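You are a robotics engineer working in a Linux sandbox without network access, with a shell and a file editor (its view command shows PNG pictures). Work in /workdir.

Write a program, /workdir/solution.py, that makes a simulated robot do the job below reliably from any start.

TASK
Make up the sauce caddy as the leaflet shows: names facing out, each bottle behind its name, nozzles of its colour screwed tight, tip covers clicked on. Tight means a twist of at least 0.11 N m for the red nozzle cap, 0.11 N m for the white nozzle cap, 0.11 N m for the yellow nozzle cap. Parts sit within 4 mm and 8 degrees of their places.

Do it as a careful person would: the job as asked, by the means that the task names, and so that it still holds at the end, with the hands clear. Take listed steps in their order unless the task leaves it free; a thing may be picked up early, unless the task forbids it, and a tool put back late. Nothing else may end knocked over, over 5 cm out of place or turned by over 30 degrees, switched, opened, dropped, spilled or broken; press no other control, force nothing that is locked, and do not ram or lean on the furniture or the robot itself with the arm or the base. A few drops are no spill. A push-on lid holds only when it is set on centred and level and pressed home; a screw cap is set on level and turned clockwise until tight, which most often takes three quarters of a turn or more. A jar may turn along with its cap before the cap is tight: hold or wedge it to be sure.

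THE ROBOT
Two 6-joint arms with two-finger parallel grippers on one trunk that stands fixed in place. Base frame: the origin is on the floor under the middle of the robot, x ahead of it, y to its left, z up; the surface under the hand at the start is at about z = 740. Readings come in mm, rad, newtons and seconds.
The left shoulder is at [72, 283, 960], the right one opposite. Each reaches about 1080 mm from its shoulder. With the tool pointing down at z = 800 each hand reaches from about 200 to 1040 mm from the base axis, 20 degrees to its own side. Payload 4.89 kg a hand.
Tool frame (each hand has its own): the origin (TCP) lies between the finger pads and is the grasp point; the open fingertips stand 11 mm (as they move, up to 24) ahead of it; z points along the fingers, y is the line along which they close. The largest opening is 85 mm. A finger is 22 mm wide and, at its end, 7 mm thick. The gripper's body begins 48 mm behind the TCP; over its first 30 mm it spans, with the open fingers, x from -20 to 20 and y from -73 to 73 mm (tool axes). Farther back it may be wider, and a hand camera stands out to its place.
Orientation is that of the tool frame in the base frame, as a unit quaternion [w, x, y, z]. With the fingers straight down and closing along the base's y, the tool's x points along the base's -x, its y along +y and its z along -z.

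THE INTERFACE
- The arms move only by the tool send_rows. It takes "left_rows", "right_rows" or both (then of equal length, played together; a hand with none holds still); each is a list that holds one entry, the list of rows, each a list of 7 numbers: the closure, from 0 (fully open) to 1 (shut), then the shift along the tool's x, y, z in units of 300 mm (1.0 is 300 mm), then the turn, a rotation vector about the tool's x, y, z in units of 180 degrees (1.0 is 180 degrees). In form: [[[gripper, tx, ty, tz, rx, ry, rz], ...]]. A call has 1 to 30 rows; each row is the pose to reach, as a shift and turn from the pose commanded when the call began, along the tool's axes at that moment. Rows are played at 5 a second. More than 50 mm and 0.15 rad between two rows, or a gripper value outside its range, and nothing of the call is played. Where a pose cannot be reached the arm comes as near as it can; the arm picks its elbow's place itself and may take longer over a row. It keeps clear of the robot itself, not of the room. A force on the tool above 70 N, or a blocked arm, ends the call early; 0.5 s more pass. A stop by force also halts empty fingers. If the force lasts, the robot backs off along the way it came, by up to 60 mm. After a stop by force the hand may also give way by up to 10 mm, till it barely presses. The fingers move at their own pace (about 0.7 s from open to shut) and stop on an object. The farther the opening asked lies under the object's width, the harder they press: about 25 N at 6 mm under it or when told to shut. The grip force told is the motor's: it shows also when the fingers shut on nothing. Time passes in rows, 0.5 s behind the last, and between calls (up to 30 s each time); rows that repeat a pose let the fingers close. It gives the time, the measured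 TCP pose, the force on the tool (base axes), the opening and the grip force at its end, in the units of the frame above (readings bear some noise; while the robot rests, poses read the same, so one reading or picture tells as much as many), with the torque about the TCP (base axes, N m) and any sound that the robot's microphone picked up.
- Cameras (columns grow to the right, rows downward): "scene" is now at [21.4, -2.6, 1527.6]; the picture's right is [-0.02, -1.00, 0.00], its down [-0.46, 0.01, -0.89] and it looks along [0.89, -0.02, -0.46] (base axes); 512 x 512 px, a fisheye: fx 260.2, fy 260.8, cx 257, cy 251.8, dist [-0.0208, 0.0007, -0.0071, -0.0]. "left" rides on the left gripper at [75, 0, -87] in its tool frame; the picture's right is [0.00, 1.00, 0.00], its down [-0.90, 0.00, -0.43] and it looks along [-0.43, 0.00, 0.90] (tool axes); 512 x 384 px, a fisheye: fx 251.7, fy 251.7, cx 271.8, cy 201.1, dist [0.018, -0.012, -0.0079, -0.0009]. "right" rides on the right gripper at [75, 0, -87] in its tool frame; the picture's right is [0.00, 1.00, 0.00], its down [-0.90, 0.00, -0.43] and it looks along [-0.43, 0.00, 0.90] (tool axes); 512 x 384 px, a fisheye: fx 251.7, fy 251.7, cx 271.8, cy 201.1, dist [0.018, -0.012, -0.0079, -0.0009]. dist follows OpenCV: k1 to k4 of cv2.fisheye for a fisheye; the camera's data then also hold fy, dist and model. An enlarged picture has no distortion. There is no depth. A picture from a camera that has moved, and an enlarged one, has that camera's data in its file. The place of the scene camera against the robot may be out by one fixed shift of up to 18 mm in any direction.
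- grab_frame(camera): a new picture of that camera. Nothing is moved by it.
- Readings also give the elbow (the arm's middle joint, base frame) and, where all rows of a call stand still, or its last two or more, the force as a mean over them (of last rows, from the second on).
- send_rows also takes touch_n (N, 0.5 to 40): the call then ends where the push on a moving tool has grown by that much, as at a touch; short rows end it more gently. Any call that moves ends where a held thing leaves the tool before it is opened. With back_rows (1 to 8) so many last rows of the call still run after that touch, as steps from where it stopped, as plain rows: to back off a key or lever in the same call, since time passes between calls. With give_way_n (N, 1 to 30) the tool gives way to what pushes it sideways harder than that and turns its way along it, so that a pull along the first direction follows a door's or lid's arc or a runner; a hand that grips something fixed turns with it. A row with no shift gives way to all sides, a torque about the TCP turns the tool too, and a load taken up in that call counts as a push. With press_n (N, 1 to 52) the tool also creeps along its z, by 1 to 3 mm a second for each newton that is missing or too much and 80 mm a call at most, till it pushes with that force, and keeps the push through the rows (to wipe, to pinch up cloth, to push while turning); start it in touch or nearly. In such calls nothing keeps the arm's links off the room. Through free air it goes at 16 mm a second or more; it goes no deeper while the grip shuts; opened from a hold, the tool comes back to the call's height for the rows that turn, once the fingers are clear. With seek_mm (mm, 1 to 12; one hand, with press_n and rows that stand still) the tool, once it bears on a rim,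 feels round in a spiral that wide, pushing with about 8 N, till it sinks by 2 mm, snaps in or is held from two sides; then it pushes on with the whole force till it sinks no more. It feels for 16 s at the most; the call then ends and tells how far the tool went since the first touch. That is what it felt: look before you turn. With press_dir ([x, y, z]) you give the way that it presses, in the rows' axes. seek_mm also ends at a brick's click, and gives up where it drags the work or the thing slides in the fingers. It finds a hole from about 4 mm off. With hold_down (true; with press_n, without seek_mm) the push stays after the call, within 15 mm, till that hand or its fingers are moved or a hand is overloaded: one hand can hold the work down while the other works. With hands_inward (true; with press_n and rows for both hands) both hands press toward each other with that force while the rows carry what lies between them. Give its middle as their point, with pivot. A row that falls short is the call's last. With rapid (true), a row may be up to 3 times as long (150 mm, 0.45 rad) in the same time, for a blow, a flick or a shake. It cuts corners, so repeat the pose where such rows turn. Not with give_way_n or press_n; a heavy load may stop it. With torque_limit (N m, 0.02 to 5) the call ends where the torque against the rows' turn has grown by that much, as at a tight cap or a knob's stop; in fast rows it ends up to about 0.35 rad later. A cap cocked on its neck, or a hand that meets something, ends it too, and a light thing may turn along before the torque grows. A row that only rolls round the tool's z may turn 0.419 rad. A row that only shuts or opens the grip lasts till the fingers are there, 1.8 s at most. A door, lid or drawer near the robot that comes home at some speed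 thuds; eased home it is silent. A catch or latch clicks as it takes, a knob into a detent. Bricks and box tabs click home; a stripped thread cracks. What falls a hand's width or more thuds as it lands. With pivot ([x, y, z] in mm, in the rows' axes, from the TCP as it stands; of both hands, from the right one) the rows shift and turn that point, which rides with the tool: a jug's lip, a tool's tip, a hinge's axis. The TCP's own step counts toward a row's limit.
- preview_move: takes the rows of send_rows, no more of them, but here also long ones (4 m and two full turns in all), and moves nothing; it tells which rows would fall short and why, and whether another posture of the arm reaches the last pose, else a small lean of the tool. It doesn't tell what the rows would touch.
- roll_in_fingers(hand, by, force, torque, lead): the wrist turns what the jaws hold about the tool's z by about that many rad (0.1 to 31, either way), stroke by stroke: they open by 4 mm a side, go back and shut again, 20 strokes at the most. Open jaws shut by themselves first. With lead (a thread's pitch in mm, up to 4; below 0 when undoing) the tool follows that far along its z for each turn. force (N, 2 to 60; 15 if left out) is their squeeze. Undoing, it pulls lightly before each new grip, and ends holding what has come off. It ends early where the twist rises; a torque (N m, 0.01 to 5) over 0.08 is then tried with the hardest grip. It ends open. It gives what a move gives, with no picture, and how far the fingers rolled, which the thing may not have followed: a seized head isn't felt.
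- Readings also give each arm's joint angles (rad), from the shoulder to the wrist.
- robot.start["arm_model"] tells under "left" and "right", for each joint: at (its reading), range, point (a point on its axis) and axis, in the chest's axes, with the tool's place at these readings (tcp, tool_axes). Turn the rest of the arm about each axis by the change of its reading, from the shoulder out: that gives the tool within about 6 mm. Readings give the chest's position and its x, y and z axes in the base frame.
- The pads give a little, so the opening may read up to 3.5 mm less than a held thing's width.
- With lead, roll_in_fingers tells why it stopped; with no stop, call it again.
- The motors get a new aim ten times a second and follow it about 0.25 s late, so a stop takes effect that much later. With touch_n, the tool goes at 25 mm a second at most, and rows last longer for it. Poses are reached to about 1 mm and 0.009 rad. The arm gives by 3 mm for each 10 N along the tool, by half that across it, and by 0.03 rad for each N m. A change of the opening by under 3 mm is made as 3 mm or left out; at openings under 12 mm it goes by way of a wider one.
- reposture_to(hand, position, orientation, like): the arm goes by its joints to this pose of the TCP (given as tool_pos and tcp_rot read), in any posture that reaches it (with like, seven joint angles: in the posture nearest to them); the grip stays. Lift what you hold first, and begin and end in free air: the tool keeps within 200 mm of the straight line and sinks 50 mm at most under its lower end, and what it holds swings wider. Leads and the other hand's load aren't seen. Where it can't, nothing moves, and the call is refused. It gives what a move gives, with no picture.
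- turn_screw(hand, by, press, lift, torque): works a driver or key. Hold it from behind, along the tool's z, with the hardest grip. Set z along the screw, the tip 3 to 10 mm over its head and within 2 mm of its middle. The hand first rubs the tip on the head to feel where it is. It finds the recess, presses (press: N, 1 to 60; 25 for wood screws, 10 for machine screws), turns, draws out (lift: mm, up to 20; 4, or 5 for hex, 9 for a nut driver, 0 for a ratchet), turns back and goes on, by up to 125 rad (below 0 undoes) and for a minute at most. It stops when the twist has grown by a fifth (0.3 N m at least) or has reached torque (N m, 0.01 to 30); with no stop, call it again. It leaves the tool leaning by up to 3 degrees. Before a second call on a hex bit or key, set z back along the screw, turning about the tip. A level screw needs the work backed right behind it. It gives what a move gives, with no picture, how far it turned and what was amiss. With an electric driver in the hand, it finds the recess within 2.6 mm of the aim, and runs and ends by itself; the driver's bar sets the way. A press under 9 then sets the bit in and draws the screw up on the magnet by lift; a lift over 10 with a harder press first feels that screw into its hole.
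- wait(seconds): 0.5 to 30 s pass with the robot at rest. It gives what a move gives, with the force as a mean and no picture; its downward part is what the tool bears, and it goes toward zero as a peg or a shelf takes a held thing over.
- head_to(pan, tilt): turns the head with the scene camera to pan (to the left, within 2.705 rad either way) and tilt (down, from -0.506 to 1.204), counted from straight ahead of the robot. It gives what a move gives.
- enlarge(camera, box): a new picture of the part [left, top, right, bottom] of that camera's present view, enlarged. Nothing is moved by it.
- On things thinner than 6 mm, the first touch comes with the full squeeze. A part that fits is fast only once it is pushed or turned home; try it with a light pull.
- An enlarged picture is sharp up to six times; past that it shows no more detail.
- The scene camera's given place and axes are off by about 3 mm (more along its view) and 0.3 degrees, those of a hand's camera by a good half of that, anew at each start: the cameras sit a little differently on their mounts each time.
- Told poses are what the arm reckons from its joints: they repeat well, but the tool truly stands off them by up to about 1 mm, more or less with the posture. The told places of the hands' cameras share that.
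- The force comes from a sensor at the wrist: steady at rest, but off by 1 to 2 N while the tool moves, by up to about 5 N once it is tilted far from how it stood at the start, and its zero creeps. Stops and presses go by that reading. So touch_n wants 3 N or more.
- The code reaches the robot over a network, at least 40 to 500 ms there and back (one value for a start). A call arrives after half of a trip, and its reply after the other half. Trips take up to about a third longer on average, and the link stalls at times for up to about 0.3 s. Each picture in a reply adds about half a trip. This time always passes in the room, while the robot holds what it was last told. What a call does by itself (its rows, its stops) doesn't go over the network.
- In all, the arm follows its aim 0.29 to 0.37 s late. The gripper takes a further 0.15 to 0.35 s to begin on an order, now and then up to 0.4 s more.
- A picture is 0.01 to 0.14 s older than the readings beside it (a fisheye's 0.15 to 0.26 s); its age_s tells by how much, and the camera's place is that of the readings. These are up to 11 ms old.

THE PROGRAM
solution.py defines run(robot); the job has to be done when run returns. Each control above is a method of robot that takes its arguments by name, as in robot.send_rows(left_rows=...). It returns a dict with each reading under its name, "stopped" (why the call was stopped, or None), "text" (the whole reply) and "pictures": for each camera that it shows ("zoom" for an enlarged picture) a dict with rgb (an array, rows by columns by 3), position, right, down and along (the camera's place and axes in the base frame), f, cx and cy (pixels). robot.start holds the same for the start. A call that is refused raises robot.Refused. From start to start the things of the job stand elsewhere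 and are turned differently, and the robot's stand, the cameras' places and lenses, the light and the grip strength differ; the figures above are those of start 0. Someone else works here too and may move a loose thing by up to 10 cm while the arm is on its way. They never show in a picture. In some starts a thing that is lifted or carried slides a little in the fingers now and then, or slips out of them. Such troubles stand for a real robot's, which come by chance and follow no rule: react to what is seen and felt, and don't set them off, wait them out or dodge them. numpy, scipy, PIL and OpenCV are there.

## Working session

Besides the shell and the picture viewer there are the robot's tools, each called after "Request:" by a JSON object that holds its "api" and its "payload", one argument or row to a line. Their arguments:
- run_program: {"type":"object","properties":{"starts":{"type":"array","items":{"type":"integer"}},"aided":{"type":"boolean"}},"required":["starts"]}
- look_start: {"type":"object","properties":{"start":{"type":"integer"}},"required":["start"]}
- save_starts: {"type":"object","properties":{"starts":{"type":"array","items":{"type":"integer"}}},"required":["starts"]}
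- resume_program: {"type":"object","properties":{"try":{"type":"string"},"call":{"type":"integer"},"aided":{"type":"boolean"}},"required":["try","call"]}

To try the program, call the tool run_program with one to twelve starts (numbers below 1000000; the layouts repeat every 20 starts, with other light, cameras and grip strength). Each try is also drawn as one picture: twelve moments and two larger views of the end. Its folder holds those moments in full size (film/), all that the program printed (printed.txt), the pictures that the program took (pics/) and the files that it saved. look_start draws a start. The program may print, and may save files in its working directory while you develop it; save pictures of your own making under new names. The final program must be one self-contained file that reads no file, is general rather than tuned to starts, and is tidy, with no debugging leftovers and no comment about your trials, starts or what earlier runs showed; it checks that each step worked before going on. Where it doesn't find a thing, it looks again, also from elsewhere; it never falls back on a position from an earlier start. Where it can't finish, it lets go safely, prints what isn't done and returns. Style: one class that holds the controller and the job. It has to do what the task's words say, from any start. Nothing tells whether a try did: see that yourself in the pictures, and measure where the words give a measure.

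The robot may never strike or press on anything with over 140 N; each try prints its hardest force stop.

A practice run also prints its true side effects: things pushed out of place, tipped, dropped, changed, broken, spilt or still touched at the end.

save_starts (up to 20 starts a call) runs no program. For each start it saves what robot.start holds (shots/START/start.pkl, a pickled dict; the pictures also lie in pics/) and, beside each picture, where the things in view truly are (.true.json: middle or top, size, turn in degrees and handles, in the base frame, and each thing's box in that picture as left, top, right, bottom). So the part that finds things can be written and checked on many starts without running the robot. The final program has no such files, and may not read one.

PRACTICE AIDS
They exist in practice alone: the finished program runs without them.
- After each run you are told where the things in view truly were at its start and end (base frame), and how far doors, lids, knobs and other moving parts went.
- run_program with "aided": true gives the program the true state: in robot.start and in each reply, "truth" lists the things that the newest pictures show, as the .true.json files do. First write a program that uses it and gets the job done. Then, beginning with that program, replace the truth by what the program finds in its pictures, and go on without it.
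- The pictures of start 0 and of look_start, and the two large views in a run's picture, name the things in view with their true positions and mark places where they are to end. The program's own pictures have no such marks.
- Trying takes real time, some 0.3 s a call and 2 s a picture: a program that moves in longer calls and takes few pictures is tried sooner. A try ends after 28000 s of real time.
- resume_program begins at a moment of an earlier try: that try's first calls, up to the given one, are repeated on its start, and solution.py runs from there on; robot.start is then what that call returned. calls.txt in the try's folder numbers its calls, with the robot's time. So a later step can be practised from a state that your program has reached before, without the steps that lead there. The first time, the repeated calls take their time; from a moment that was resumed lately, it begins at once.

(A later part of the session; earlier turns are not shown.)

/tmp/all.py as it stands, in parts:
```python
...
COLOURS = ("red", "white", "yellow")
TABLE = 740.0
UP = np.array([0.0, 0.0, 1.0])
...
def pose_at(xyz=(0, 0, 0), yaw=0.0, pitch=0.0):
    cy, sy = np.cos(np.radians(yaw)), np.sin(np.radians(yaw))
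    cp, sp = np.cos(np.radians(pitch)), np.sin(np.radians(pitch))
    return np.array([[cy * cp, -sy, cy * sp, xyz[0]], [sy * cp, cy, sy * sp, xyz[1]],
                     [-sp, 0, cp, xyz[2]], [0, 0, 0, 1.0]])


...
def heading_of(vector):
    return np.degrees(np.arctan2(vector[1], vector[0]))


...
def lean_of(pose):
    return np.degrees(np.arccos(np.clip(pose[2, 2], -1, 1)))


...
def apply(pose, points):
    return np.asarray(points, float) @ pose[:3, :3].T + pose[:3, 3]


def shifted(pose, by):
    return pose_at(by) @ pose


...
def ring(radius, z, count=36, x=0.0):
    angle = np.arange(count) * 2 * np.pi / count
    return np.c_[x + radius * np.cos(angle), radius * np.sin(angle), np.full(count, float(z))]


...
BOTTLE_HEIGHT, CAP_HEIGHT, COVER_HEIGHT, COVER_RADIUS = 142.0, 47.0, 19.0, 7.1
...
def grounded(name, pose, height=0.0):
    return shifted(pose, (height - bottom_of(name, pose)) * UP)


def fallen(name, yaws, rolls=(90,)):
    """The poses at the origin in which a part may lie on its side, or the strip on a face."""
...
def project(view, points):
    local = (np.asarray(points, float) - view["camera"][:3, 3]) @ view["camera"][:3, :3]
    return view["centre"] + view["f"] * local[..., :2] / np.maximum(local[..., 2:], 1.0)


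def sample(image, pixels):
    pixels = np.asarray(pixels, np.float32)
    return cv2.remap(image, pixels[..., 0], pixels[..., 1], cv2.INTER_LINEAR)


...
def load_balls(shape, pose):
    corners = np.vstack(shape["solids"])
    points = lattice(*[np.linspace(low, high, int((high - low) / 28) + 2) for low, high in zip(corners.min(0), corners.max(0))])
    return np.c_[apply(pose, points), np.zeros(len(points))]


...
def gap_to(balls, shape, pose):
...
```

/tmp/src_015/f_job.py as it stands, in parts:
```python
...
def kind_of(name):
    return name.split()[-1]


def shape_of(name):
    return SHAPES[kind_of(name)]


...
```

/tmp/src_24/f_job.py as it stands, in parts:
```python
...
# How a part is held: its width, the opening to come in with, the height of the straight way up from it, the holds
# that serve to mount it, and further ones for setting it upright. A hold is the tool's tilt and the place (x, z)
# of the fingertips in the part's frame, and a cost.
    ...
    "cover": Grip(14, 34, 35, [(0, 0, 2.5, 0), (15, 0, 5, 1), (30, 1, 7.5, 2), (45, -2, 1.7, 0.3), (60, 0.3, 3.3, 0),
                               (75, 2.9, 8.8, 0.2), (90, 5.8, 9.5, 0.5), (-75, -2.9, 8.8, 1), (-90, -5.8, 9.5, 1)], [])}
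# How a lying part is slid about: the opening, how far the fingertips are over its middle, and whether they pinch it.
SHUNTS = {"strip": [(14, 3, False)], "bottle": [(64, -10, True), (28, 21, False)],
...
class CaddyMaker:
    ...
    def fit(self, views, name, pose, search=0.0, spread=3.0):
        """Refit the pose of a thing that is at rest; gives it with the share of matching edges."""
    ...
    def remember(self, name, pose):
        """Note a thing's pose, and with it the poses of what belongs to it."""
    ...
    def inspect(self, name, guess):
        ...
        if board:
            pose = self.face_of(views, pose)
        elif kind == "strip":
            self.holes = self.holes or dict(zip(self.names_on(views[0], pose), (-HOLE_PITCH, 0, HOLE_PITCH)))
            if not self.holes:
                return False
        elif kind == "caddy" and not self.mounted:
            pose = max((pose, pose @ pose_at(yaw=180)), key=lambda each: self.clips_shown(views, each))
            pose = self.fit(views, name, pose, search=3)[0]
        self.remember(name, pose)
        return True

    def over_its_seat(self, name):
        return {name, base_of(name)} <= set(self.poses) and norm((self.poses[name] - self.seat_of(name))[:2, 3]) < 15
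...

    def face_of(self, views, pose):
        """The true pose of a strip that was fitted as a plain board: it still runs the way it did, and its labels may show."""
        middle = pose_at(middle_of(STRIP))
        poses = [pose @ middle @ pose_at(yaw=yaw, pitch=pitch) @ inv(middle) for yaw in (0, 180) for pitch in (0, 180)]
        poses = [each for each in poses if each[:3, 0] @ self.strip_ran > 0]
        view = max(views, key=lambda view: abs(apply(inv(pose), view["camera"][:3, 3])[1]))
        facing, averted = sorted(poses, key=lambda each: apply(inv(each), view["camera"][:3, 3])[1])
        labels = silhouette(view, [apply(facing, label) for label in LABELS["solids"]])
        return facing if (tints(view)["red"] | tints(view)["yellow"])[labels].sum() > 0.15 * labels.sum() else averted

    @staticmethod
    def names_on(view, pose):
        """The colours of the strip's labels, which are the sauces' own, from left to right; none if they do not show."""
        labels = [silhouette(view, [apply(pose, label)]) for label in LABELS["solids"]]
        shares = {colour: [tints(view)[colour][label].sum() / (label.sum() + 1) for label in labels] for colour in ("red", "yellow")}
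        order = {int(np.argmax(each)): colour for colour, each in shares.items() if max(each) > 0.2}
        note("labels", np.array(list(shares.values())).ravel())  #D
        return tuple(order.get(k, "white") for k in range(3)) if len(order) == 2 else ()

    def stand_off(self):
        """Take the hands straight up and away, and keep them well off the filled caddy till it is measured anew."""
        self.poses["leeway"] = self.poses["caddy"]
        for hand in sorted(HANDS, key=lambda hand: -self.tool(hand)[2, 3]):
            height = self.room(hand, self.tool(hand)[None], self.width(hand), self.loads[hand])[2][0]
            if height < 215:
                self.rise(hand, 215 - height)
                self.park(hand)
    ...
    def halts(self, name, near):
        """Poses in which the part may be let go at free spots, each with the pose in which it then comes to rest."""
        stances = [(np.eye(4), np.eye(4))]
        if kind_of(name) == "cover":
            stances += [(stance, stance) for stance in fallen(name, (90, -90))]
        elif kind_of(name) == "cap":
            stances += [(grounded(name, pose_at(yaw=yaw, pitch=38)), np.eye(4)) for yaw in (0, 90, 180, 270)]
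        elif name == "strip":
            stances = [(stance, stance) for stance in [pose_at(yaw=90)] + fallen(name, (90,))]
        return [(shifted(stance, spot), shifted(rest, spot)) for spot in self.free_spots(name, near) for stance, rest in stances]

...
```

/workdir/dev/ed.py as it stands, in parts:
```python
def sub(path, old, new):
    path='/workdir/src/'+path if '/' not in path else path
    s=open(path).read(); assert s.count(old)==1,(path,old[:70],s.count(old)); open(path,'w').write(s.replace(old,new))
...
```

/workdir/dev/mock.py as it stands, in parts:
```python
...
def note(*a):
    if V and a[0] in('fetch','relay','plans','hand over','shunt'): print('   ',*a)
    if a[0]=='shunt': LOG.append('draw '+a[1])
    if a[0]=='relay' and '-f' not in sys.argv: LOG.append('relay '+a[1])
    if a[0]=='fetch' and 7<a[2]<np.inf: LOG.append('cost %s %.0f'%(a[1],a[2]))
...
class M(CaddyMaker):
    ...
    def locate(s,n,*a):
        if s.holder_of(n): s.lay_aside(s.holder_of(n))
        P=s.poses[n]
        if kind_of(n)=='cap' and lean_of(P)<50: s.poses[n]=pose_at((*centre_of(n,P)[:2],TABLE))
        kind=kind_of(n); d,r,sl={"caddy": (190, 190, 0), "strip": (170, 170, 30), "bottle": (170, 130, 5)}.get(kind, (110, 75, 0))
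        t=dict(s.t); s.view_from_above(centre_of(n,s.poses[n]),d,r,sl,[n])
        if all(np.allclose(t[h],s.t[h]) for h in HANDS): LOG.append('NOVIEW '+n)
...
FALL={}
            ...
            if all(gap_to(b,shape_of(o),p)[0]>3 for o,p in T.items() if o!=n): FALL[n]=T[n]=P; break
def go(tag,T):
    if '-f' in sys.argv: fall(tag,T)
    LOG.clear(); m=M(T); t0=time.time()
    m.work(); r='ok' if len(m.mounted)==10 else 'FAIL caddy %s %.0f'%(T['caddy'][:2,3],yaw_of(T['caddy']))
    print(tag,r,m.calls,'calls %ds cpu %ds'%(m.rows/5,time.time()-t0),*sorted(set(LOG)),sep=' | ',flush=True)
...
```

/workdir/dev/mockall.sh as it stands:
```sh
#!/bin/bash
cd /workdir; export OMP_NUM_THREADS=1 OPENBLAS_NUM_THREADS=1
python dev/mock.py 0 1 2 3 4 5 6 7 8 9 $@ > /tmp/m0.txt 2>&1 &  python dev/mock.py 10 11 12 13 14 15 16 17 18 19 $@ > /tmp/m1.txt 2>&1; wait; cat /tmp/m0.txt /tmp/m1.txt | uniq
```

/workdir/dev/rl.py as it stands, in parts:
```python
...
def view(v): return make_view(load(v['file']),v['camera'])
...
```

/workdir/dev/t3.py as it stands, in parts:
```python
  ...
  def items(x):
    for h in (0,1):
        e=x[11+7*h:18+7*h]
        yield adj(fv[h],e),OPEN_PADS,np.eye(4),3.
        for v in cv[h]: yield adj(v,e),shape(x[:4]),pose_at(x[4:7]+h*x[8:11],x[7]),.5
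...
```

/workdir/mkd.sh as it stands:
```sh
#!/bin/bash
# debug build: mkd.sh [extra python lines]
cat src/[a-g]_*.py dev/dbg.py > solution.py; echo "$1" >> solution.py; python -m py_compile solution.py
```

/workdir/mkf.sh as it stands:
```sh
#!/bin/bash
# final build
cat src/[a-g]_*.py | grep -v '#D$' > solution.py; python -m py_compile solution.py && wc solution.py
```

```bash
cd /workdir; python - <<'E'
import sys; sys.path.insert(0,'dev')
from ed import *
sub('f_job.py','''(-75, -2.9, 8.8, 1), (-90, -5.8, 9.5, 1)], [])}''','''(-75, -2.9, 8.8, 1), (-90, -5.8, 9.5, 1)],
                  [(210, 0, 10.5, 0), (150, 0, 10.5, 0.5), (135, 0, 9.5, 0.5)])}''')
sub('f_job.py','''and further ones for setting it upright.''','''and further ones for turning it over.''')
sub('f_job.py','''            stances += [(stance, stance) for stance in fallen(name, (90, -90))]
''','''            stances += [(stance, stance) for stance in fallen(name, (90, -90))]
            stances += [(grounded(name, pose_at(yaw=yaw, pitch=110)), *fallen(name, [yaw])) for yaw in (0, 90, 180, 270)]
''')
sub('f_job.py','''            pose = self.fit(views, name, pose, search=3)[0]
        self.remember(name, pose)
''','''            pose = self.fit(views, name, pose, search=3)[0]
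        elif kind == "cover" and lean_of(pose) < 45 and self.mouth_shown(views[-1], pose):
            pose = self.fit(views, name, pose @ pose_at(COVER_HEIGHT * UP, pitch=180), search=3)[0]
        self.remember(name, pose)
''')
sub('f_job.py','''    def face_of(self, views, pose):''','''    @staticmethod
    def mouth_shown(view, pose):
        """Whether a standing cover is upside down: then its top is a dark hole in a lighter rim."""
        hole, rim = (np.median(sample(view["rgb"], project(view, apply(pose, points))[None]).sum(2))
                     for points in (ring(2.8, COVER_HEIGHT), ring(5.6, COVER_HEIGHT - 1)))
        note("mouth", hole / rim)  #D
        return hole < 0.85 * rim

    def face_of(self, views, pose):''')
s=open('dev/mock.py').read()
s=s.replace("""def go(tag,T):
""","""def flip(i,T):
    g=np.random.default_rng(i+2000); FALL.clear(); T=dict(T); T['rest']=shifted(T['strip'],-8*UP)
    for n in [c+' cover' for c in COLOURS]:
        for _ in range(200):
            u=g.uniform(0,1); c=u*T[n][:2,3]+(1-u)*T['caddy'][:2,3]+g.normal(0,70,2)
            P=pose_at((*c,TABLE+19),0,180); b=load_balls(shape_of(n),P)[None]
            if all(gap_to(b,shape_of(o),p)[0]>3 for o,p in T.items() if o!=n): FALL[n]=T[n]=P; break
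def go(tag,T):
    if '-u' in sys.argv: flip(tag,T)
""").replace("""        kind=kind_of(n); d,r""","""        if kind_of(n)=='cover' and 95<lean_of(P)<125: s.poses[n]=shifted(fallen(n,[heading_of(P[:3,2])])[0],(*P[:2,3],TABLE))
        kind=kind_of(n); d,r""")
open('dev/mock.py','w').write(s)
E
time bash dev/mockall.sh -u
```

```text
The caddy is made up.
0 | ok | 277 | calls 550s cpu 8s | relay red cap | relay red cover | relay white cover | relay yellow cover
The caddy is made up.
1 | ok | 274 | calls 517s cpu 8s | relay red cover | relay white cap | relay white cover | relay yellow cover
The caddy is made up.
2 | ok | 259 | calls 496s cpu 7s | relay red cover | relay white cover | relay yellow cover
The caddy is made up.
3 | ok | 264 | calls 518s cpu 7s | relay red cover | relay white cover | relay yellow cover
The caddy is made up.
4 | ok | 261 | calls 512s cpu 15s | relay red cover | relay white cover | relay yellow cover
The caddy is made up.
5 | ok | 277 | calls 533s cpu 12s | relay red cover | relay white cover | relay yellow cap | relay yellow cover
The caddy is made up.
6 | ok | 259 | calls 489s cpu 7s | relay red cover | relay white cover | relay yellow cover
The caddy is made up.
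7 | ok | 260 | calls 494s cpu 6s | relay red cover | relay white cover | relay yellow cover
The caddy is made up.
8 | ok | 285 | calls 512s cpu 20s | relay red cover | relay white cover | relay yellow cover
The caddy is made up.
9 | ok | 258 | calls 493s cpu 7s | relay red cover | relay white cover | relay yellow cover
The caddy is made up.
10 | ok | 270 | calls 535s cpu 9s | relay red cover | relay white cover | relay yellow cover
The caddy is made up.
11 | ok | 266 | calls 523s cpu 7s | relay red cover | relay white cover | relay yellow cover
The caddy is made up.
12 | ok | 276 | calls 512s cpu 13s | relay red cover | relay white cover | relay yellow cover
The caddy is made up.
13 | ok | 260 | calls 499s cpu 7s | relay red cover | relay white cover | relay yellow cover
The caddy is made up.
14 | ok | 268 | calls 537s cpu 6s | relay red cover | relay white cover | relay yellow cover
The caddy is made up.
15 | ok | 258 | calls 498s cpu 7s | relay red cover | relay white cover | relay yellow cover
The caddy is made up.
16 | ok | 269 | calls 490s cpu 12s | relay red cover | relay white cover | relay yellow cover
The caddy is made up.
17 | ok | 277 | calls 536s cpu 9s | relay red cap | relay red cover | relay white cover | relay yellow cover
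The caddy is made up.
18 | ok | 274 | calls 521s cpu 7s | relay red cover | relay white cover | relay yellow cap | relay yellow cover
The caddy is made up.
19 | ok | 274 | calls 522s cpu 10s | relay red cover | relay white cap | relay white cover | relay yellow cover
real	1m43.282s
user	3m10.974s
sys	0m1.786s
```

```bash
cd /workdir; ./mkd.sh "CLOSE=0"
```

```text
(no output)
```

Request:
{"api": "run_program", "payload": {
  "starts": [63,65,66,67,69,112,113,114,115,116,117,118],
  "aided": true
}}

```text
start 63: the program ran to its end; ended at 1085 s after 453 calls; force stops 0; side effects: none; picture: runs/025_start63/film.png
truly, at the start (base frame, mm): sauce caddy middle [626.0, -1.0, 764.0], turned -94.0 degrees; name strip middle [711.0, -317.0, 775.0], turned -89.0 degrees; red sauce bottle middle [606.0, 443.0, 811.0], turned 31.0 degrees; white sauce bottle middle [477.0, 114.0, 811.0], turned 0.0 degrees; yellow sauce bottle middle [744.0, 308.0, 811.0], turned -95.0 degrees; red nozzle cap middle [439.0, -397.0, 763.0], turned -45.0 degrees; red tip cover middle [522.0, -376.0, 747.0], turned -63.0 degrees; white nozzle cap middle [437.0, -7.0, 763.0], turned 31.0 degrees; white tip cover middle [572.0, -194.0, 747.0], turned -54.0 degrees; yellow nozzle cap middle [783.0, -191.0, 763.0], turned 135.0 degrees; yellow tip cover middle [651.0, -276.0, 747.0], turned -96.0 degrees; drying rest middle [711.0, -317.0, 753.0], turned -89.0 degrees
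truly, at the end (base frame, mm): sauce caddy middle [628.0, -2.0, 764.0], turned -94.0 degrees; name strip middle [591.0, 1.0, 776.0], turned -94.0 degrees; red sauce bottle middle [637.0, 70.0, 820.0], turned -14.0 degrees; white sauce bottle middle [632.0, -2.0, 820.0], turned 6.0 degrees; yellow sauce bottle middle [628.0, -74.0, 820.0], turned -150.0 degrees; red nozzle cap middle [637.0, 70.0, 901.0], turned 165.0 degrees; red tip cover middle [637.0, 70.0, 924.0], turned -153.0 degrees; white nozzle cap middle [632.0, -2.0, 901.0], turned -173.0 degrees; white tip cover middle [632.0, -2.0, 924.0], turned -95.0 degrees; yellow nozzle cap middle [628.0, -74.0, 901.0], turned -55.0 degrees; yellow tip cover middle [628.0, -74.0, 924.0], turned -163.0 degrees
#46 Trouble: the strip slipped.
#374 Trouble: the white cover slipped.
#382 Trouble: the white cover is not where it was.
#453 The caddy is made up.

start 65: the program ran to its end; ended at 1036 s after 436 calls; force stops 0; side effects: none; picture: runs/025_start65/film.png
truly, at the start (base frame, mm): sauce caddy middle [807.0, -92.0, 764.0], turned -87.0 degrees; name strip middle [898.0, -371.0, 775.0], turned -90.0 degrees; red sauce bottle middle [676.0, 278.0, 811.0], turned 172.0 degrees; white sauce bottle middle [911.0, 27.0, 811.0], turned -118.0 degrees; yellow sauce bottle middle [665.0, 183.0, 811.0], turned 150.0 degrees; red nozzle cap middle [649.0, -260.0, 763.0], turned -97.0 degrees; red tip cover middle [781.0, -476.0, 749.0], turned -69.0 degrees; white nozzle cap middle [609.0, -496.0, 763.0], turned 159.0 degrees; white tip cover middle [738.0, -245.0, 747.0], turned -4.0 degrees; yellow nozzle cap middle [923.0, -92.0, 763.0], turned 77.0 degrees; yellow tip cover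 middle [824.0, -406.0, 747.0], turned 173.0 degrees
truly, at the end (base frame, mm): sauce caddy middle [808.0, -92.0, 764.0], turned -87.0 degrees; name strip middle [770.0, -94.0, 776.0], turned -87.0 degrees; red sauce bottle middle [808.0, -20.0, 820.0], turned 152.0 degrees; white sauce bottle middle [813.0, -92.0, 820.0], turned -166.0 degrees; yellow sauce bottle middle [817.0, -164.0, 820.0], turned 171.0 degrees; red nozzle cap middle [808.0, -20.0, 901.0], turned 70.0 degrees; red tip cover middle [808.0, -20.0, 924.0], turned -26.0 degrees; white nozzle cap middle [813.0, -92.0, 901.0], turned -1.0 degrees; white tip cover middle [813.0, -92.0, 924.0], turned -156.0 degrees; yellow nozzle cap middle [817.0, -164.0, 901.0], turned -177.0 degrees; yellow tip cover middle [817.0, -164.0, 924.0], turned -79.0 degrees
#120 Trouble: the right arm was stopped on its way.
#147 Trouble: the red cap is not where it was.
#222 Trouble: the white cap slipped.
#306 Trouble: the yellow cap slipped.
#436 The caddy is made up.

start 66: the program ran to its end; ended at 909 s after 428 calls; force stops 0; side effects: none; picture: runs/025_start66/film.png
truly, at the start (base frame, mm): sauce caddy middle [718.0, 106.0, 764.0], turned -85.0 degrees; name strip middle [894.0, -154.0, 775.0], turned -103.0 degrees; red sauce bottle middle [758.0, 480.0, 811.0], turned -167.0 degrees; white sauce bottle middle [663.0, 277.0, 811.0], turned 135.0 degrees; yellow sauce bottle middle [858.0, 295.0, 811.0], turned -65.0 degrees; red nozzle cap middle [720.0, -93.0, 763.0], turned -58.0 degrees; red tip cover middle [808.0, -194.0, 747.0], turned 44.0 degrees; white nozzle cap middle [742.0, -241.0, 763.0], turned -45.0 degrees; white tip cover middle [816.0, -97.0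, 747.0], turned 22.0 degrees; yellow nozzle cap middle [926.0, 156.0, 763.0], turned 164.0 degrees; yellow tip cover middle [715.0, -178.0, 747.0], turned 160.0 degrees; drying rest middle [894.0, -154.0, 753.0], turned -103.0 degrees
truly, at the end (base frame, mm): sauce caddy middle [719.0, 107.0, 764.0], turned -85.0 degrees; name strip middle [681.0, 103.0, 776.0], turned -85.0 degrees; red sauce bottle middle [718.0, 179.0, 820.0], turned 165.0 degrees; white sauce bottle middle [725.0, 107.0, 820.0], turned 81.0 degrees; yellow sauce bottle middle [730.0, 36.0, 820.0], turned -109.0 degrees; red nozzle cap middle [718.0, 179.0, 901.0], turned -177.0 degrees; red tip cover middle [718.0, 179.0, 924.0], turned -160.0 degrees; white nozzle cap middle [725.0, 107.0, 901.0], turned 143.0 degrees; white tip cover middle [725.0, 107.0, 924.0], turned -170.0 degrees; yellow nozzle cap middle [730.0, 36.0, 901.0], turned -48.0 degrees; yellow tip cover middle [730.0, 36.0, 924.0], turned -153.0 degrees
#99 Trouble: the left arm was stopped on its way.
#146 Trouble: the red cap is not where it was.
#428 The caddy is made up.

start 67: the program ran to its end; ended at 794 s after 369 calls; force stops 0; side effects: none; picture: runs/025_start67/film.png
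truly, at the start (base frame, mm): sauce caddy middle [653.0, 103.0, 764.0], turned -97.0 degrees; name strip middle [799.0, -62.0, 775.0], turned -85.0 degrees; red sauce bottle middle [763.0, 458.0, 811.0], turned 132.0 degrees; white sauce bottle middle [562.0, 329.0, 811.0], turned -100.0 degrees; yellow sauce bottle middle [687.0, 344.0, 811.0], turned -22.0 degrees; red nozzle cap middle [478.0, 101.0, 763.0], turned -67.0 degrees; red tip cover middle [763.0, -263.0, 747.0], turned -74.0 degrees; white nozzle cap middle [625.0, -144.0, 763.0], turned -100.0 degrees; white tip cover middle [555.0, 48.0, 747.0], turned 147.0 degrees; yellow nozzle cap middle [565.0, -74.0, 763.0], turned -131.0 degrees; yellow tip cover middle [599.0, -208.0, 749.0], turned -110.0 degrees; drying rest middle [799.0, -62.0, 753.0], turned -85.0 degrees; leaflet middle [997.0, -200.0, 873.0], turned -99.0 degrees
truly, at the end (base frame, mm): sauce caddy middle [653.0, 103.0, 764.0], turned -97.0 degrees; name strip middle [616.0, 107.0, 776.0], turned -97.0 degrees; red sauce bottle middle [667.0, 174.0, 820.0], turned 115.0 degrees; white sauce bottle middle [659.0, 104.0, 820.0], turned -158.0 degrees; yellow sauce bottle middle [649.0, 32.0, 820.0], turned -88.0 degrees; red nozzle cap middle [667.0, 174.0, 901.0], turned 88.0 degrees; red tip cover middle [667.0, 174.0, 924.0], turned -156.0 degrees; white nozzle cap middle [659.0, 104.0, 901.0], turned 81.0 degrees; white tip cover middle [659.0, 104.0, 924.0], turned -158.0 degrees; yellow nozzle cap middle [649.0, 32.0, 901.0], turned 34.0 degrees; yellow tip cover middle [649.0, 32.0, 924.0], turned -97.0 degrees
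#369 The caddy is made up.

start 69: the program ran to its end; ended at 935 s after 403 calls; force stops 0; side effects: none; picture: runs/025_start69/film.png
truly, at the start (base frame, mm): sauce caddy middle [659.0, 18.0, 764.0], turned -121.0 degrees; name strip middle [822.0, -205.0, 775.0], turned -85.0 degrees; red sauce bottle middle [602.0, 495.0, 811.0], turned 10.0 degrees; white sauce bottle middle [759.0, 274.0, 811.0], turned -117.0 degrees; yellow sauce bottle middle [596.0, 255.0, 811.0], turned 2.0 degrees; red nozzle cap middle [526.0, -172.0, 763.0], turned 42.0 degrees; red tip cover middle [709.0, -397.0, 747.0], turned 97.0 degrees; white nozzle cap middle [617.0, -226.0, 763.0], turned 82.0 degrees; white tip cover middle [696.0, -172.0, 747.0], turned -35.0 degrees; yellow nozzle cap middle [838.0, 21.0, 763.0], turned -66.0 degrees; yellow tip cover middle [761.0, -266.0, 747.0], turned 9.0 degrees; drying rest middle [822.0, -205.0, 753.0], turned -85.0 degrees
truly, at the end (base frame, mm): sauce caddy middle [659.0, 17.0, 764.0], turned -121.0 degrees; name strip middle [627.0, 35.0, 776.0], turned -121.0 degrees; red sauce bottle middle [701.0, 77.0, 820.0], turned -31.0 degrees; white sauce bottle middle [663.0, 15.0, 820.0], turned -99.0 degrees; yellow sauce bottle middle [626.0, -46.0, 820.0], turned 21.0 degrees; red nozzle cap middle [701.0, 77.0, 901.0], turned -139.0 degrees; red tip cover middle [701.0, 77.0, 924.0], turned 131.0 degrees; white nozzle cap middle [663.0, 15.0, 901.0], turned -101.0 degrees; white tip cover middle [663.0, 15.0, 924.0], turned -129.0 degrees; yellow nozzle cap middle [626.0, -46.0, 901.0], turned 85.0 degrees; yellow tip cover middle [626.0, -46.0, 924.0], turned -171.0 degrees
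#323 Trouble: the red cover slipped.
#403 The caddy is made up.

start 112: the program ran to its end; ended at 929 s after 400 calls; force stops 0; side effects: none; picture: runs/025_start112/film.png
truly, at the start (base frame, mm): sauce caddy middle [620.0, 47.0, 764.0], turned 175.0 degrees; name strip middle [849.0, -284.0, 775.0], turned -105.0 degrees; red sauce bottle middle [641.0, 469.0, 811.0], turned 85.0 degrees; white sauce bottle middle [644.0, 168.0, 811.0], turned 78.0 degrees; yellow sauce bottle middle [770.0, 343.0, 811.0], turned -118.0 degrees; red nozzle cap middle [522.0, -153.0, 763.0], turned -167.0 degrees; red tip cover middle [745.0, -367.0, 747.0], turned -29.0 degrees; white nozzle cap middle [662.0, -412.0, 763.0], turned -31.0 degrees; white tip cover middle [703.0, -160.0, 747.0], turned 147.0 degrees; yellow nozzle cap middle [581.0, -232.0, 763.0], turned 94.0 degrees; yellow tip cover middle [627.0, -290.0, 749.0], turned -85.0 degrees
truly, at the end (base frame, mm): sauce caddy middle [621.0, 45.0, 764.0], turned 174.0 degrees; name strip middle [625.0, 82.0, 776.0], turned 174.0 degrees; red sauce bottle middle [693.0, 34.0, 820.0], turned 38.0 degrees; white sauce bottle middle [620.0, 40.0, 820.0], turned 62.0 degrees; yellow sauce bottle middle [549.0, 48.0, 820.0], turned -143.0 degrees; red nozzle cap middle [693.0, 34.0, 901.0], turned 10.0 degrees; red tip cover middle [693.0, 34.0, 924.0], turned -127.0 degrees; white nozzle cap middle [620.0, 40.0, 901.0], turned 133.0 degrees; white tip cover middle [620.0, 40.0, 924.0], turned -125.0 degrees; yellow nozzle cap middle [549.0, 48.0, 901.0], turned -83.0 degrees; yellow tip cover middle [549.0, 48.0, 924.0], turned -50.0 degrees
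#400 The caddy is made up.

start 113: the program ran to its end; ended at 785 s after 371 calls; force stops 0; side effects: none; picture: runs/025_start113/film.png
truly, at the start (base frame, mm): sauce caddy middle [632.0, -62.0, 764.0], turned -100.0 degrees; name strip middle [799.0, -290.0, 775.0], turned -79.0 degrees; red sauce bottle middle [650.0, 358.0, 811.0], turned -100.0 degrees; white sauce bottle middle [625.0, 132.0, 811.0], turned -90.0 degrees; yellow sauce bottle middle [660.0, 223.0, 811.0], turned -60.0 degrees; red nozzle cap middle [778.0, -91.0, 763.0], turned 16.0 degrees; red tip cover middle [647.0, -314.0, 747.0], turned 156.0 degrees; white nozzle cap middle [602.0, -487.0, 763.0], turned 5.0 degrees; white tip cover middle [689.0, -211.0, 749.0], turned -115.0 degrees; yellow nozzle cap middle [625.0, -225.0, 763.0], turned -20.0 degrees; yellow tip cover middle [780.0, -422.0, 747.0], turned -23.0 degrees; drying rest middle [799.0, -290.0, 753.0], turned -79.0 degrees; leaflet middle [989.0, -395.0, 873.0], turned -92.0 degrees
truly, at the end (base frame, mm): sauce caddy middle [633.0, -62.0, 764.0], turned -100.0 degrees; name strip middle [596.0, -56.0, 776.0], turned -100.0 degrees; red sauce bottle middle [650.0, 8.0, 820.0], turned -131.0 degrees; white sauce bottle middle [638.0, -64.0, 820.0], turned -130.0 degrees; yellow sauce bottle middle [625.0, -132.0, 820.0], turned -110.0 degrees; red nozzle cap middle [650.0, 8.0, 901.0], turned -168.0 degrees; red tip cover middle [650.0, 8.0, 924.0], turned -158.0 degrees; white nozzle cap middle [638.0, -64.0, 901.0], turned -154.0 degrees; white tip cover middle [638.0, -64.0, 924.0], turned -94.0 degrees; yellow nozzle cap middle [625.0, -132.0, 901.0], turned 55.0 degrees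; yellow tip cover middle [625.0, -132.0, 924.0], turned -178.0 degrees
#371 The caddy is made up.

start 114: the program ran to its end; ended at 966 s after 378 calls; force stops 0; side effects: none; picture: runs/025_start114/film.png
truly, at the start (base frame, mm): sauce caddy middle [767.0, -122.0, 764.0], turned -163.0 degrees; name strip middle [924.0, -332.0, 775.0], turned -86.0 degrees; red sauce bottle middle [895.0, 263.0, 811.0], turned -88.0 degrees; white sauce bottle middle [769.0, 7.0, 811.0], turned -52.0 degrees; yellow sauce bottle middle [910.0, 151.0, 811.0], turned -58.0 degrees; red nozzle cap middle [778.0, -562.0, 763.0], turned -31.0 degrees; red tip cover middle [866.0, -516.0, 747.0], turned -69.0 degrees; white nozzle cap middle [772.0, -345.0, 763.0], turned -169.0 degrees; white tip cover middle [848.0, -302.0, 747.0], turned 12.0 degrees; yellow nozzle cap middle [780.0, -261.0, 763.0], turned -155.0 degrees; yellow tip cover middle [864.0, -417.0, 749.0], turned -75.0 degrees
truly, at the end (base frame, mm): sauce caddy middle [768.0, -124.0, 764.0], turned -163.0 degrees; name strip middle [757.0, -88.0, 776.0], turned -163.0 degrees; red sauce bottle middle [837.0, -109.0, 820.0], turned -121.0 degrees; white sauce bottle middle [769.0, -129.0, 820.0], turned -56.0 degrees; yellow sauce bottle middle [700.0, -150.0, 820.0], turned -71.0 degrees; red nozzle cap middle [837.0, -109.0, 901.0], turned 160.0 degrees; red tip cover middle [837.0, -109.0, 924.0], turned -112.0 degrees; white nozzle cap middle [769.0, -129.0, 901.0], turned 2.0 degrees; white tip cover middle [769.0, -129.0, 924.0], turned -73.0 degrees; yellow nozzle cap middle [700.0, -150.0, 901.0], turned 17.0 degrees; yellow tip cover middle [700.0, -150.0, 924.0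], turned -49.0 degrees
#378 The caddy is made up.

start 115: the program ran to its end; ended at 817 s after 368 calls; force stops 0; side effects: none; picture: runs/025_start115/film.png
truly, at the start (base frame, mm): sauce caddy middle [628.0, -70.0, 764.0], turned -89.0 degrees; name strip middle [764.0, -385.0, 775.0], turned -86.0 degrees; red sauce bottle middle [525.0, 203.0, 811.0], turned -174.0 degrees; white sauce bottle middle [728.0, 10.0, 811.0], turned -111.0 degrees; yellow sauce bottle middle [704.0, 202.0, 811.0], turned 148.0 degrees; red nozzle cap middle [556.0, -453.0, 763.0], turned -99.0 degrees; red tip cover middle [596.0, -369.0, 747.0], turned -168.0 degrees; white nozzle cap middle [490.0, -225.0, 763.0], turned 20.0 degrees; white tip cover middle [707.0, -217.0, 747.0], turned -33.0 degrees; yellow nozzle cap middle [502.0, -104.0, 763.0], turned -177.0 degrees; yellow tip cover middle [576.0, -290.0, 749.0], turned -119.0 degrees; drying rest middle [764.0, -385.0, 753.0], turned -86.0 degrees; leaflet middle [1016.0, -418.0, 873.0], turned -93.0 degrees
truly, at the end (base frame, mm): sauce caddy middle [628.0, -70.0, 764.0], turned -89.0 degrees; name strip middle [591.0, -71.0, 776.0], turned -89.0 degrees; red sauce bottle middle [632.0, 2.0, 820.0], turned 166.0 degrees; white sauce bottle middle [633.0, -70.0, 820.0], turned -141.0 degrees; yellow sauce bottle middle [634.0, -141.0, 820.0], turned 109.0 degrees; red nozzle cap middle [632.0, 2.0, 901.0], turned 107.0 degrees; red tip cover middle [632.0, 2.0, 924.0], turned -160.0 degrees; white nozzle cap middle [633.0, -70.0, 901.0], turned -160.0 degrees; white tip cover middle [633.0, -70.0, 924.0], turned -158.0 degrees; yellow nozzle cap middle [634.0, -141.0,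 901.0], turned -12.0 degrees; yellow tip cover middle [634.0, -141.0, 924.0], turned -107.0 degrees
#368 The caddy is made up.

start 116: the program ran to its end; ended at 921 s after 429 calls; force stops 0; side effects: none; picture: runs/025_start116/film.png
truly, at the start (base frame, mm): sauce caddy middle [482.0, 72.0, 764.0], turned 5.0 degrees; name strip middle [718.0, -182.0, 775.0], turned -93.0 degrees; red sauce bottle middle [478.0, 400.0, 811.0], turned 76.0 degrees; white sauce bottle middle [667.0, 75.0, 811.0], turned 57.0 degrees; yellow sauce bottle middle [655.0, 263.0, 811.0], turned -79.0 degrees; red nozzle cap middle [554.0, -186.0, 763.0], turned -4.0 degrees; red tip cover middle [644.0, -341.0, 747.0], turned -90.0 degrees; white nozzle cap middle [552.0, -416.0, 763.0], turned 114.0 degrees; white tip cover middle [679.0, -58.0, 749.0], turned -96.0 degrees; yellow nozzle cap middle [436.0, 172.0, 763.0], turned 46.0 degrees; yellow tip cover middle [510.0, -114.0, 747.0], turned -2.0 degrees; drying rest middle [718.0, -182.0, 753.0], turned -93.0 degrees; leaflet middle [899.0, -198.0, 873.0], turned -86.0 degrees
truly, at the end (base frame, mm): sauce caddy middle [482.0, 73.0, 764.0], turned 5.0 degrees; name strip middle [485.0, 36.0, 776.0], turned 5.0 degrees; red sauce bottle middle [409.0, 73.0, 820.0], turned 30.0 degrees; white sauce bottle middle [482.0, 79.0, 820.0], turned 51.0 degrees; yellow sauce bottle middle [554.0, 83.0, 820.0], turned -104.0 degrees; red nozzle cap middle [409.0, 73.0, 901.0], turned 172.0 degrees; red tip cover middle [409.0, 73.0, 924.0], turned -168.0 degrees; white nozzle cap middle [482.0, 79.0, 901.0], turned -67.0 degrees; white tip cover middle [482.0, 79.0, 924.0], turned -80.0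 degrees; yellow nozzle cap middle [554.0, 83.0, 901.0], turned -95.0 degrees; yellow tip cover middle [554.0, 83.0, 924.0], turned -106.0 degrees
#139 Trouble: the right arm fell short.
#341 Trouble: the red cover slipped.
#429 The caddy is made up.

start 117: the program ran to its end; ended at 986 s after 453 calls; force stops 0; side effects: none; picture: runs/025_start117/film.png
truly, at the start (base frame, mm): sauce caddy middle [822.0, -70.0, 764.0], turned -84.0 degrees; name strip middle [909.0, -346.0, 775.0], turned -87.0 degrees; red sauce bottle middle [895.0, 293.0, 811.0], turned -98.0 degrees; white sauce bottle middle [810.0, 169.0, 811.0], turned -177.0 degrees; yellow sauce bottle middle [905.0, 181.0, 811.0], turned -125.0 degrees; red nozzle cap middle [985.0, -148.0, 763.0], turned 147.0 degrees; red tip cover middle [811.0, -415.0, 747.0], turned 130.0 degrees; white nozzle cap middle [635.0, -167.0, 763.0], turned -58.0 degrees; white tip cover middle [817.0, -266.0, 747.0], turned -103.0 degrees; yellow nozzle cap middle [720.0, -181.0, 763.0], turned 157.0 degrees; yellow tip cover middle [720.0, -234.0, 749.0], turned -55.0 degrees
truly, at the end (base frame, mm): sauce caddy middle [823.0, -69.0, 764.0], turned -84.0 degrees; name strip middle [786.0, -74.0, 776.0], turned -84.0 degrees; red sauce bottle middle [821.0, 3.0, 820.0], turned -123.0 degrees; white sauce bottle middle [828.0, -69.0, 820.0], turned 137.0 degrees; yellow sauce bottle middle [836.0, -142.0, 820.0], turned 179.0 degrees; red nozzle cap middle [821.0, 3.0, 901.0], turned -62.0 degrees; red tip cover middle [821.0, 3.0, 924.0], turned -174.0 degrees; white nozzle cap middle [828.0, -69.0, 901.0], turned 105.0 degrees; white tip cover middle [828.0, -69.0,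 924.0], turned -174.0 degrees; yellow nozzle cap middle [836.0, -142.0, 901.0], turned -105.0 degrees; yellow tip cover middle [836.0, -142.0, 924.0], turned -40.0 degrees
#161 Trouble: the fingers met something beside the red cap.
#296 Trouble: the yellow cap is not where it was.
#453 The caddy is made up.

start 118: the program ran to its end; ended at 918 s after 418 calls; force stops 0; side effects: none; picture: runs/025_start118/film.png
truly, at the start (base frame, mm): sauce caddy middle [803.0, -12.0, 764.0], turned -94.0 degrees; name strip middle [907.0, -275.0, 775.0], turned -93.0 degrees; red sauce bottle middle [662.0, 324.0, 811.0], turned -1.0 degrees; white sauce bottle middle [726.0, 162.0, 811.0], turned 2.0 degrees; yellow sauce bottle middle [713.0, 245.0, 811.0], turned 115.0 degrees; red nozzle cap middle [649.0, -247.0, 763.0], turned 128.0 degrees; red tip cover middle [820.0, -377.0, 747.0], turned -142.0 degrees; white nozzle cap middle [768.0, -310.0, 763.0], turned -45.0 degrees; white tip cover middle [783.0, -195.0, 747.0], turned -70.0 degrees; yellow nozzle cap middle [947.0, 99.0, 763.0], turned -27.0 degrees; yellow tip cover middle [840.0, -212.0, 747.0], turned -50.0 degrees; drying rest middle [907.0, -275.0, 753.0], turned -93.0 degrees; leaflet middle [1090.0, -309.0, 873.0], turned -101.0 degrees
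truly, at the end (base frame, mm): sauce caddy middle [804.0, -12.0, 764.0], turned -94.0 degrees; name strip middle [767.0, -10.0, 776.0], turned -94.0 degrees; red sauce bottle middle [815.0, 58.0, 820.0], turned -18.0 degrees; white sauce bottle middle [810.0, -13.0, 820.0], turned -32.0 degrees; yellow sauce bottle middle [805.0, -84.0, 820.0], turned 51.0 degrees; red nozzle cap middle [815.0, 58.0, 901.0], turned -48.0 degrees; red tip cover middle [815.0, 58.0, 924.0], turned -153.0 degrees; white nozzle cap middle [810.0, -13.0, 901.0], turned 133.0 degrees; white tip cover middle [810.0, -13.0, 924.0], turned -162.0 degrees; yellow nozzle cap middle [805.0, -84.0, 901.0], turned 117.0 degrees; yellow tip cover middle [805.0, -84.0, 924.0], turned -146.0 degrees
#99 Trouble: the left arm was stopped on its way.
#418 The caddy is made up.
```

```bash
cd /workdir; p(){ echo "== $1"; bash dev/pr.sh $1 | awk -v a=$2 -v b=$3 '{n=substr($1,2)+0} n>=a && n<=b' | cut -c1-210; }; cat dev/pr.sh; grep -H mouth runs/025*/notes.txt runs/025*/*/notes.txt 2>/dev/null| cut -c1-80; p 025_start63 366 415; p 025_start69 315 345
```

```text
#!/bin/bash
# pr.sh run : compact printed log
sed -e 's/hardest press of base, trunk or arm so far: [0-9]* N//' -e 's/the force on the tool changed.*/touch/' -e 's/the torque grew.*/torque/' -e 's/; the commanded.*//' -e 's/ (\(left\|right\) hand)//' -e 's/ lean 0//' -e 's/yaw -0.0 //' $( [ -f runs/$1/notes.txt ] && echo runs/$1/notes.txt || echo runs/$1/printed.txt ) | grep -v "^#[0-9]*    [a-z]* {} .*w [0-9.]* *$" | cut -c1-200
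runs/025_start112/notes.txt:#35 mouth 1.17
runs/025_start113/notes.txt:#26 mouth 1.29
runs/025_start114/notes.txt:#33 mouth 1.26
runs/025_start115/notes.txt:#31 mouth 1.17
runs/025_start116/notes.txt:#25 mouth 1.32
runs/025_start116/notes.txt:#348 mouth 0.43
runs/025_start117/notes.txt:#30 mouth 1.17
runs/025_start63/notes.txt:#379 mouth 0.53
runs/025_start63/notes.txt:#390 mouth 0.42
runs/025_start65/notes.txt:#35 mouth 1.16
runs/025_start67/notes.txt:#34 mouth 1.18
== 025_start63
#366 pick white cover [ 572.2 -193.8  747.6] yaw -53.4 lean 90 0.99 TRUE [572.0, -194.0, 747.0] yaw -54.0 tilt 90 err [0.2 0.2 0.6]
#371    right {'touch_n': 6} [575.5, -198.3, 768.7] F [0.4, 0.9, 2.8] T [-0.28, -0.05, -0.06] w 34.30
#374    right {} [504.4, -140.7, 795.2] F [0.5, 0.3, 1.2] T [-0.09, 0.05, -0.09] w 0.00 stopped in row 6: the held thing left the tool
#374 Trouble: the white cover slipped.
#379 inspect white cover [ 545.5 -175.5  749.6] yaw 0.0 0.75 [0.96 0.6  0.56 0.53] TRUE [545.0, -175.0, 749.0] yaw -42.0 tilt 180 err [ 0.5 -0.5  0.6] WRONGLEAN
#379 mouth 0.53
#379 fetch white cover inf None
#379 relay white cover 2.66 [ 550.   -207.69  764.29] right (11, 0) [ 561.08 -178.74  766.92  -11.71  -45.  ]
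#382 pick white cover [ 544.3 -175.3  749.7] yaw -1.7 lean 180 0.00 TRUE [622.0, -232.0, 749.0] yaw -41.0 tilt 180 err [-77.7  56.7   0.7]
#382 Trouble: the white cover is not where it was.
#384 inspect white cover NONE
#388 search white cover [ 634.2 -228.2  747.1] yaw 0.0 lean 90 0.71 TRUE [622.0, -232.0, 749.0] yaw -41.0 tilt 180 err [12.2  3.8 -1.9] WRONGLEAN
#390 inspect white cover [ 622.4 -232.3  749.6] yaw 0.0 0.60 [1.   0.49 0.47 0.43] TRUE [622.0, -232.0, 749.0] yaw -41.0 tilt 180 err [ 0.4 -0.3  0.6] WRONGLEAN
#390 mouth 0.42
#390 fetch white cover inf None
#390 relay white cover 3.22 [ 575.   -207.69  764.29] right (11, 0) [ 636.85 -223.84  766.97   28.96  -45.  ]
#393 pick white cover [ 621.9 -231.7  750.2] yaw -0.2 lean 180 0.95 TRUE [622.0, -232.0, 749.0] yaw -41.0 tilt 180 err [-0.1  0.3  1.2]
#398    right {'touch_n': 6} [637.1, -223.5, 766.7] F [-0.1, 4.5, 5.1] T [-0.26, -0.43, 0.28] w 33.60
#402    right {'touch_n': 3.5} [575.1, -207.6, 765.4] F [1.2, 0.2, 1.9] T [-0.06, 0.08, -0.04] w 13.30 stopped in row 9: touch
#407 inspect white cover [ 573.8 -190.5  747.3] yaw 88.9 lean 90 1.00 [1.   1.   0.8  0.78] TRUE [574.0, -191.0, 747.0] yaw -1.0 tilt 90 err [-0.2  0.5  0.3]
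#407 fetch white cover 0.97 ('right', (5, 0), array([ 573.91, -184.88,  767.87,   88.87,  -15.  ]))
#410 pick white cover [ 573.8 -190.5  747.9] yaw 89.1 lean 90 0.99 TRUE [574.0, -191.0, 747.0] yaw -1.0 tilt 90 err [-0.2  0.5  0.9]
#415    right {'touch_n': 6} [574.0, -184.5, 768.9] F [0.2, 1.2, 1.3] T [-0.15, 0.03, -0.06] w 33.60
== 025_start69
#315 pick red cover [ 708.6 -396.8  747.1] yaw 96.6 lean 90 1.00 TRUE [709.0, -397.0, 747.0] yaw 97.0 tilt 90 err [-0.4  0.2  0.1]
#320    right {'touch_n': 6} [707.4, -391.7, 767.5] F [-1.6, -0.5, 0.7] T [0.16, -0.18, 0.14] w 34.50
#323    right {} [535.6, -102.9, 795.6] F [1.3, 0.6, 0.2] T [-0.13, 0.2, -0.02] w 0.00 stopped in row 19: the held thing left the tool
#323 Trouble: the red cover slipped.
#328 inspect red cover NONE
#332 search red cover [ 546.4 -186.2  747.1] yaw 40.0 lean 90 1.00 TRUE [531.0, -182.0, 747.0] yaw 143.0 tilt 90 err [15.4 -4.2  0.1]
#334 inspect red cover [ 530.9 -182.   747.1] yaw 53.2 lean 90 1.00 [1.   1.   0.77 0.74] TRUE [531.0, -182.0, 747.0] yaw 143.0 tilt 90 err [-0.1  0.   0.1]
#334 fetch red cover 0.63 ('left', (5, 0), array([ 534.29, -177.49,  767.68,   53.24,  -15.  ]))
#339 pick red cover [ 531.2 -181.8  747.5] yaw 53.0 lean 90 1.00 TRUE [531.0, -182.0, 747.0] yaw 143.0 tilt 90 err [0.2 0.2 0.5]
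#344    left {'touch_n': 6} [534.4, -177.8, 768.6] F [-0.9, -1.2, 0.1] T [0.15, -0.08, 0.01] w 34.00
```

```bash
cd /workdir; p(){ echo "== $1"; bash dev/pr.sh $1 | awk -v a=$2 -v b=$3 '{n=substr($1,2)+0} n>=a && n<=b' | cut -c1-210; }; p 025_start66 92 112; p 025_start118 92 112; p 025_start65 113 130; p 025_start116 130 145; p 025_start117 150 175;  p 025_start117 292 302
```

```text
== 025_start66
#96    left {'touch_n': 6} [662.3, 278.2, 846.2] F [0.2, -0.2, -0.2] T [0.03, 0.03, 0.0] w 78.00
#99    left {'touch_n': 4} [664.3, 108.7, 926.6] F [0.4, -0.4, -3.3] T [0.03, 0.03, 0.0] w 49.60 stopped in row 13: touch
#99 Trouble: the left arm was stopped on its way.
#101    left {'touch_n': 4} [849.8, 75.5, 926.6] F [0.4, 0.0, -2.7] T [-0.01, 0.05, -0.01] w 49.10
#102    left {'touch_n': 3.5} [851.1, 75.5, 867.7] F [0.4, -0.6, -2.0] T [0.06, 0.0, 0.0] w 49.10 stopped in row 18: touch
#107 inspect white bottle [837.5  79.3 811. ] yaw 0.0 0.83 [1.   0.32 0.25] err [ 0.5 -0.7  0. ]
#107 fetch white bottle 0.35 ('left', (0, 0), array([837.49,  79.31, 845.96, -10.  ,   0.  ]))
#110 pick white bottle [837.4  79.5 811. ] yaw 0.0 0.98 err [ 0.4 -0.5  0. ]
== 025_start118
#96    left {'touch_n': 6} [726.1, 162.6, 846.6] F [0.2, 0.1, 1.1] T [0.02, 0.04, 0.02] w 77.90
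#99    left {'touch_n': 4} [723.2, 155.5, 873.5] F [0.3, -0.7, 0.0] T [-0.05, 0.12, 0.0] w 49.10 stopped in row 2: touch
#99 Trouble: the left arm was stopped on its way.
#100    left {'touch_n': 3.5} [723.2, 155.8, 873.5] F [0.5, -0.5, -1.2] T [0.02, 0.06, 0.0] w 49.10 stopped in row 3: touch
#105 inspect white bottle [723.7 154.9 811. ] yaw 0.0 0.92 [1.   0.23 0.16] err [ 0.7 -0.1  0. ]
#105 fetch white bottle 0.59 ('left', (0, 0), array([723.72, 154.89, 845.99, -20.  ,   0.  ]))
#108 pick white bottle [723.4 155.1 811. ] yaw 0.0 0.98 err [0.4 0.1 0. ]
== 025_start65
#117    right {'touch_n': 6} [664.9, 182.8, 845.5] F [0.0, 0.6, -0.5] T [-0.08, -0.03, 0.0] w 78.50
#120    right {'touch_n': 4} [631.6, 101.5, 872.2] F [-0.1, 0.3, -2.5] T [-0.05, -0.04, -0.01] w 49.50 stopped in row 6: touch
#120 Trouble: the right arm was stopped on its way.
#121    right {'touch_n': 3.5} [631.7, 101.7, 872.2] F [-0.1, 0.2, -2.8] T [-0.06, -0.03, -0.01] w 49.50 stopped in row 3: touch
#126 inspect yellow bottle [633.3 108.  811. ] yaw 0.0 0.73 [0.99 0.11 0.1 ] err [-0.7 -0.   0. ]
#126 fetch yellow bottle 0.15 ('right', (0, 0), array([633.26, 107.98, 845.99,  30.  ,   0.  ]))
#129 pick yellow bottle [633.3 108.1 811.2] yaw 0.0 1.00 err [-0.7  0.1  0.2]
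== 025_start116
#132    left {'touch_n': 6} [554.5, -185.5, 764.1] F [0.0, -0.1, 0.3] T [0.01, -0.01, 0.01] w 64.40
#139    right {} [351.6, 16.5, 881.6] F [-4.9, 1.5, -3.3] T [0.19, -0.5, -0.59] w 60.30 right hand out of reach, approached as far as the arm can: row 12 (row 12: the arm would meet the robot's body; 
#139 Trouble: the right arm fell short.
#139 plans True {'right': ((1.7785645333609885), (array([402.59,  72.87, 847.34,  -7.19,  73.  ]), 33)), 'left': ((1.5342778525636578), (array([407.67,  64.69, 847.34,  70.81,  73.  ]), 34))}
== 025_start117
#152 inspect red cap [700.5 -75.4 763.5] yaw 0.0 1.00 [0.99 0.33 0.23 0.18] err [-0.5 -0.4  0.5]
#152 fetch red cap 1.66 ('right', (0, 0), array([700.54, -75.36, 764.77,  20.  ,   0.  ]))
#155 pick red cap [700.8 -74.8 763.5] yaw 0.0 1.00 err [-0.2  0.2  0.5]
#160    right {'touch_n': 6} [700.9, -74.2, 769.2] F [-0.6, 0.0, 1.0] T [-0.05, -0.1, -0.01] w 63.90 stopped in row 16: touch
#161 Trouble: the fingers met something beside the red cap.
#166 inspect caddy [823.7 -69.2 764.5] yaw -84.3 0.69 [0.95 0.94] err [ 0.5 -0.2  0.5] dyaw -0.3
#170 inspect caddy [822.9 -69.7 764.8] yaw -84.6 0.59 [0.81 0.74 0.73] err [-0.3 -0.7  0.8] dyaw -0.6
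#172 inspect red cap [700.9 -75.9 763.5] yaw 0.0 1.00 [0.98 0.41 0.19 0.18] err [-0.1 -0.9  0.5]
#172 plans True {'right': ((1.6464535080105271), (array([814.66,   7.02, 847.63, -36.56,  73.  ]), 33)), 'left': ((2.4282115218512406), (array([813.34,   4.13, 847.63, -12.56,  73.  ]), 33))}
#172 fetch red cap 2.46 ('left', (0, 0), array([700.88, -75.88, 764.77, -30.  ,   0.  ]))
#175 pick red cap [700.8 -75.9 763.5] yaw 0.0 0.98 err [-0.2 -0.9  0.5]
== 025_start117
#296 pick yellow cap [ 723.4 -175.6  763.6] yaw 0.0 0.05 err [-10.6 -49.6   0.6]
#296 Trouble: the yellow cap is not where it was.
#298 inspect yellow cap [ 733.8 -126.4  763.5] yaw 0.0 0.99 [0.99] err [-0.2 -0.4  0.5]
#298 plans True {'right': ((3.3889770568594226), (array([ 826.97, -142.4 ,  847.63,   11.44,   73.  ]), 33)), 'left': (inf, False)}
#298 fetch yellow cap 7.27 ('right', (0, 0), array([ 733.79, -126.38,  764.77,   20.  ,    0.  ]))
#298 relay yellow cap 4.80 [ 625.   -150.    764.77] left (0, 0) [ 733.79 -126.38  764.77   20.      0.  ]
```

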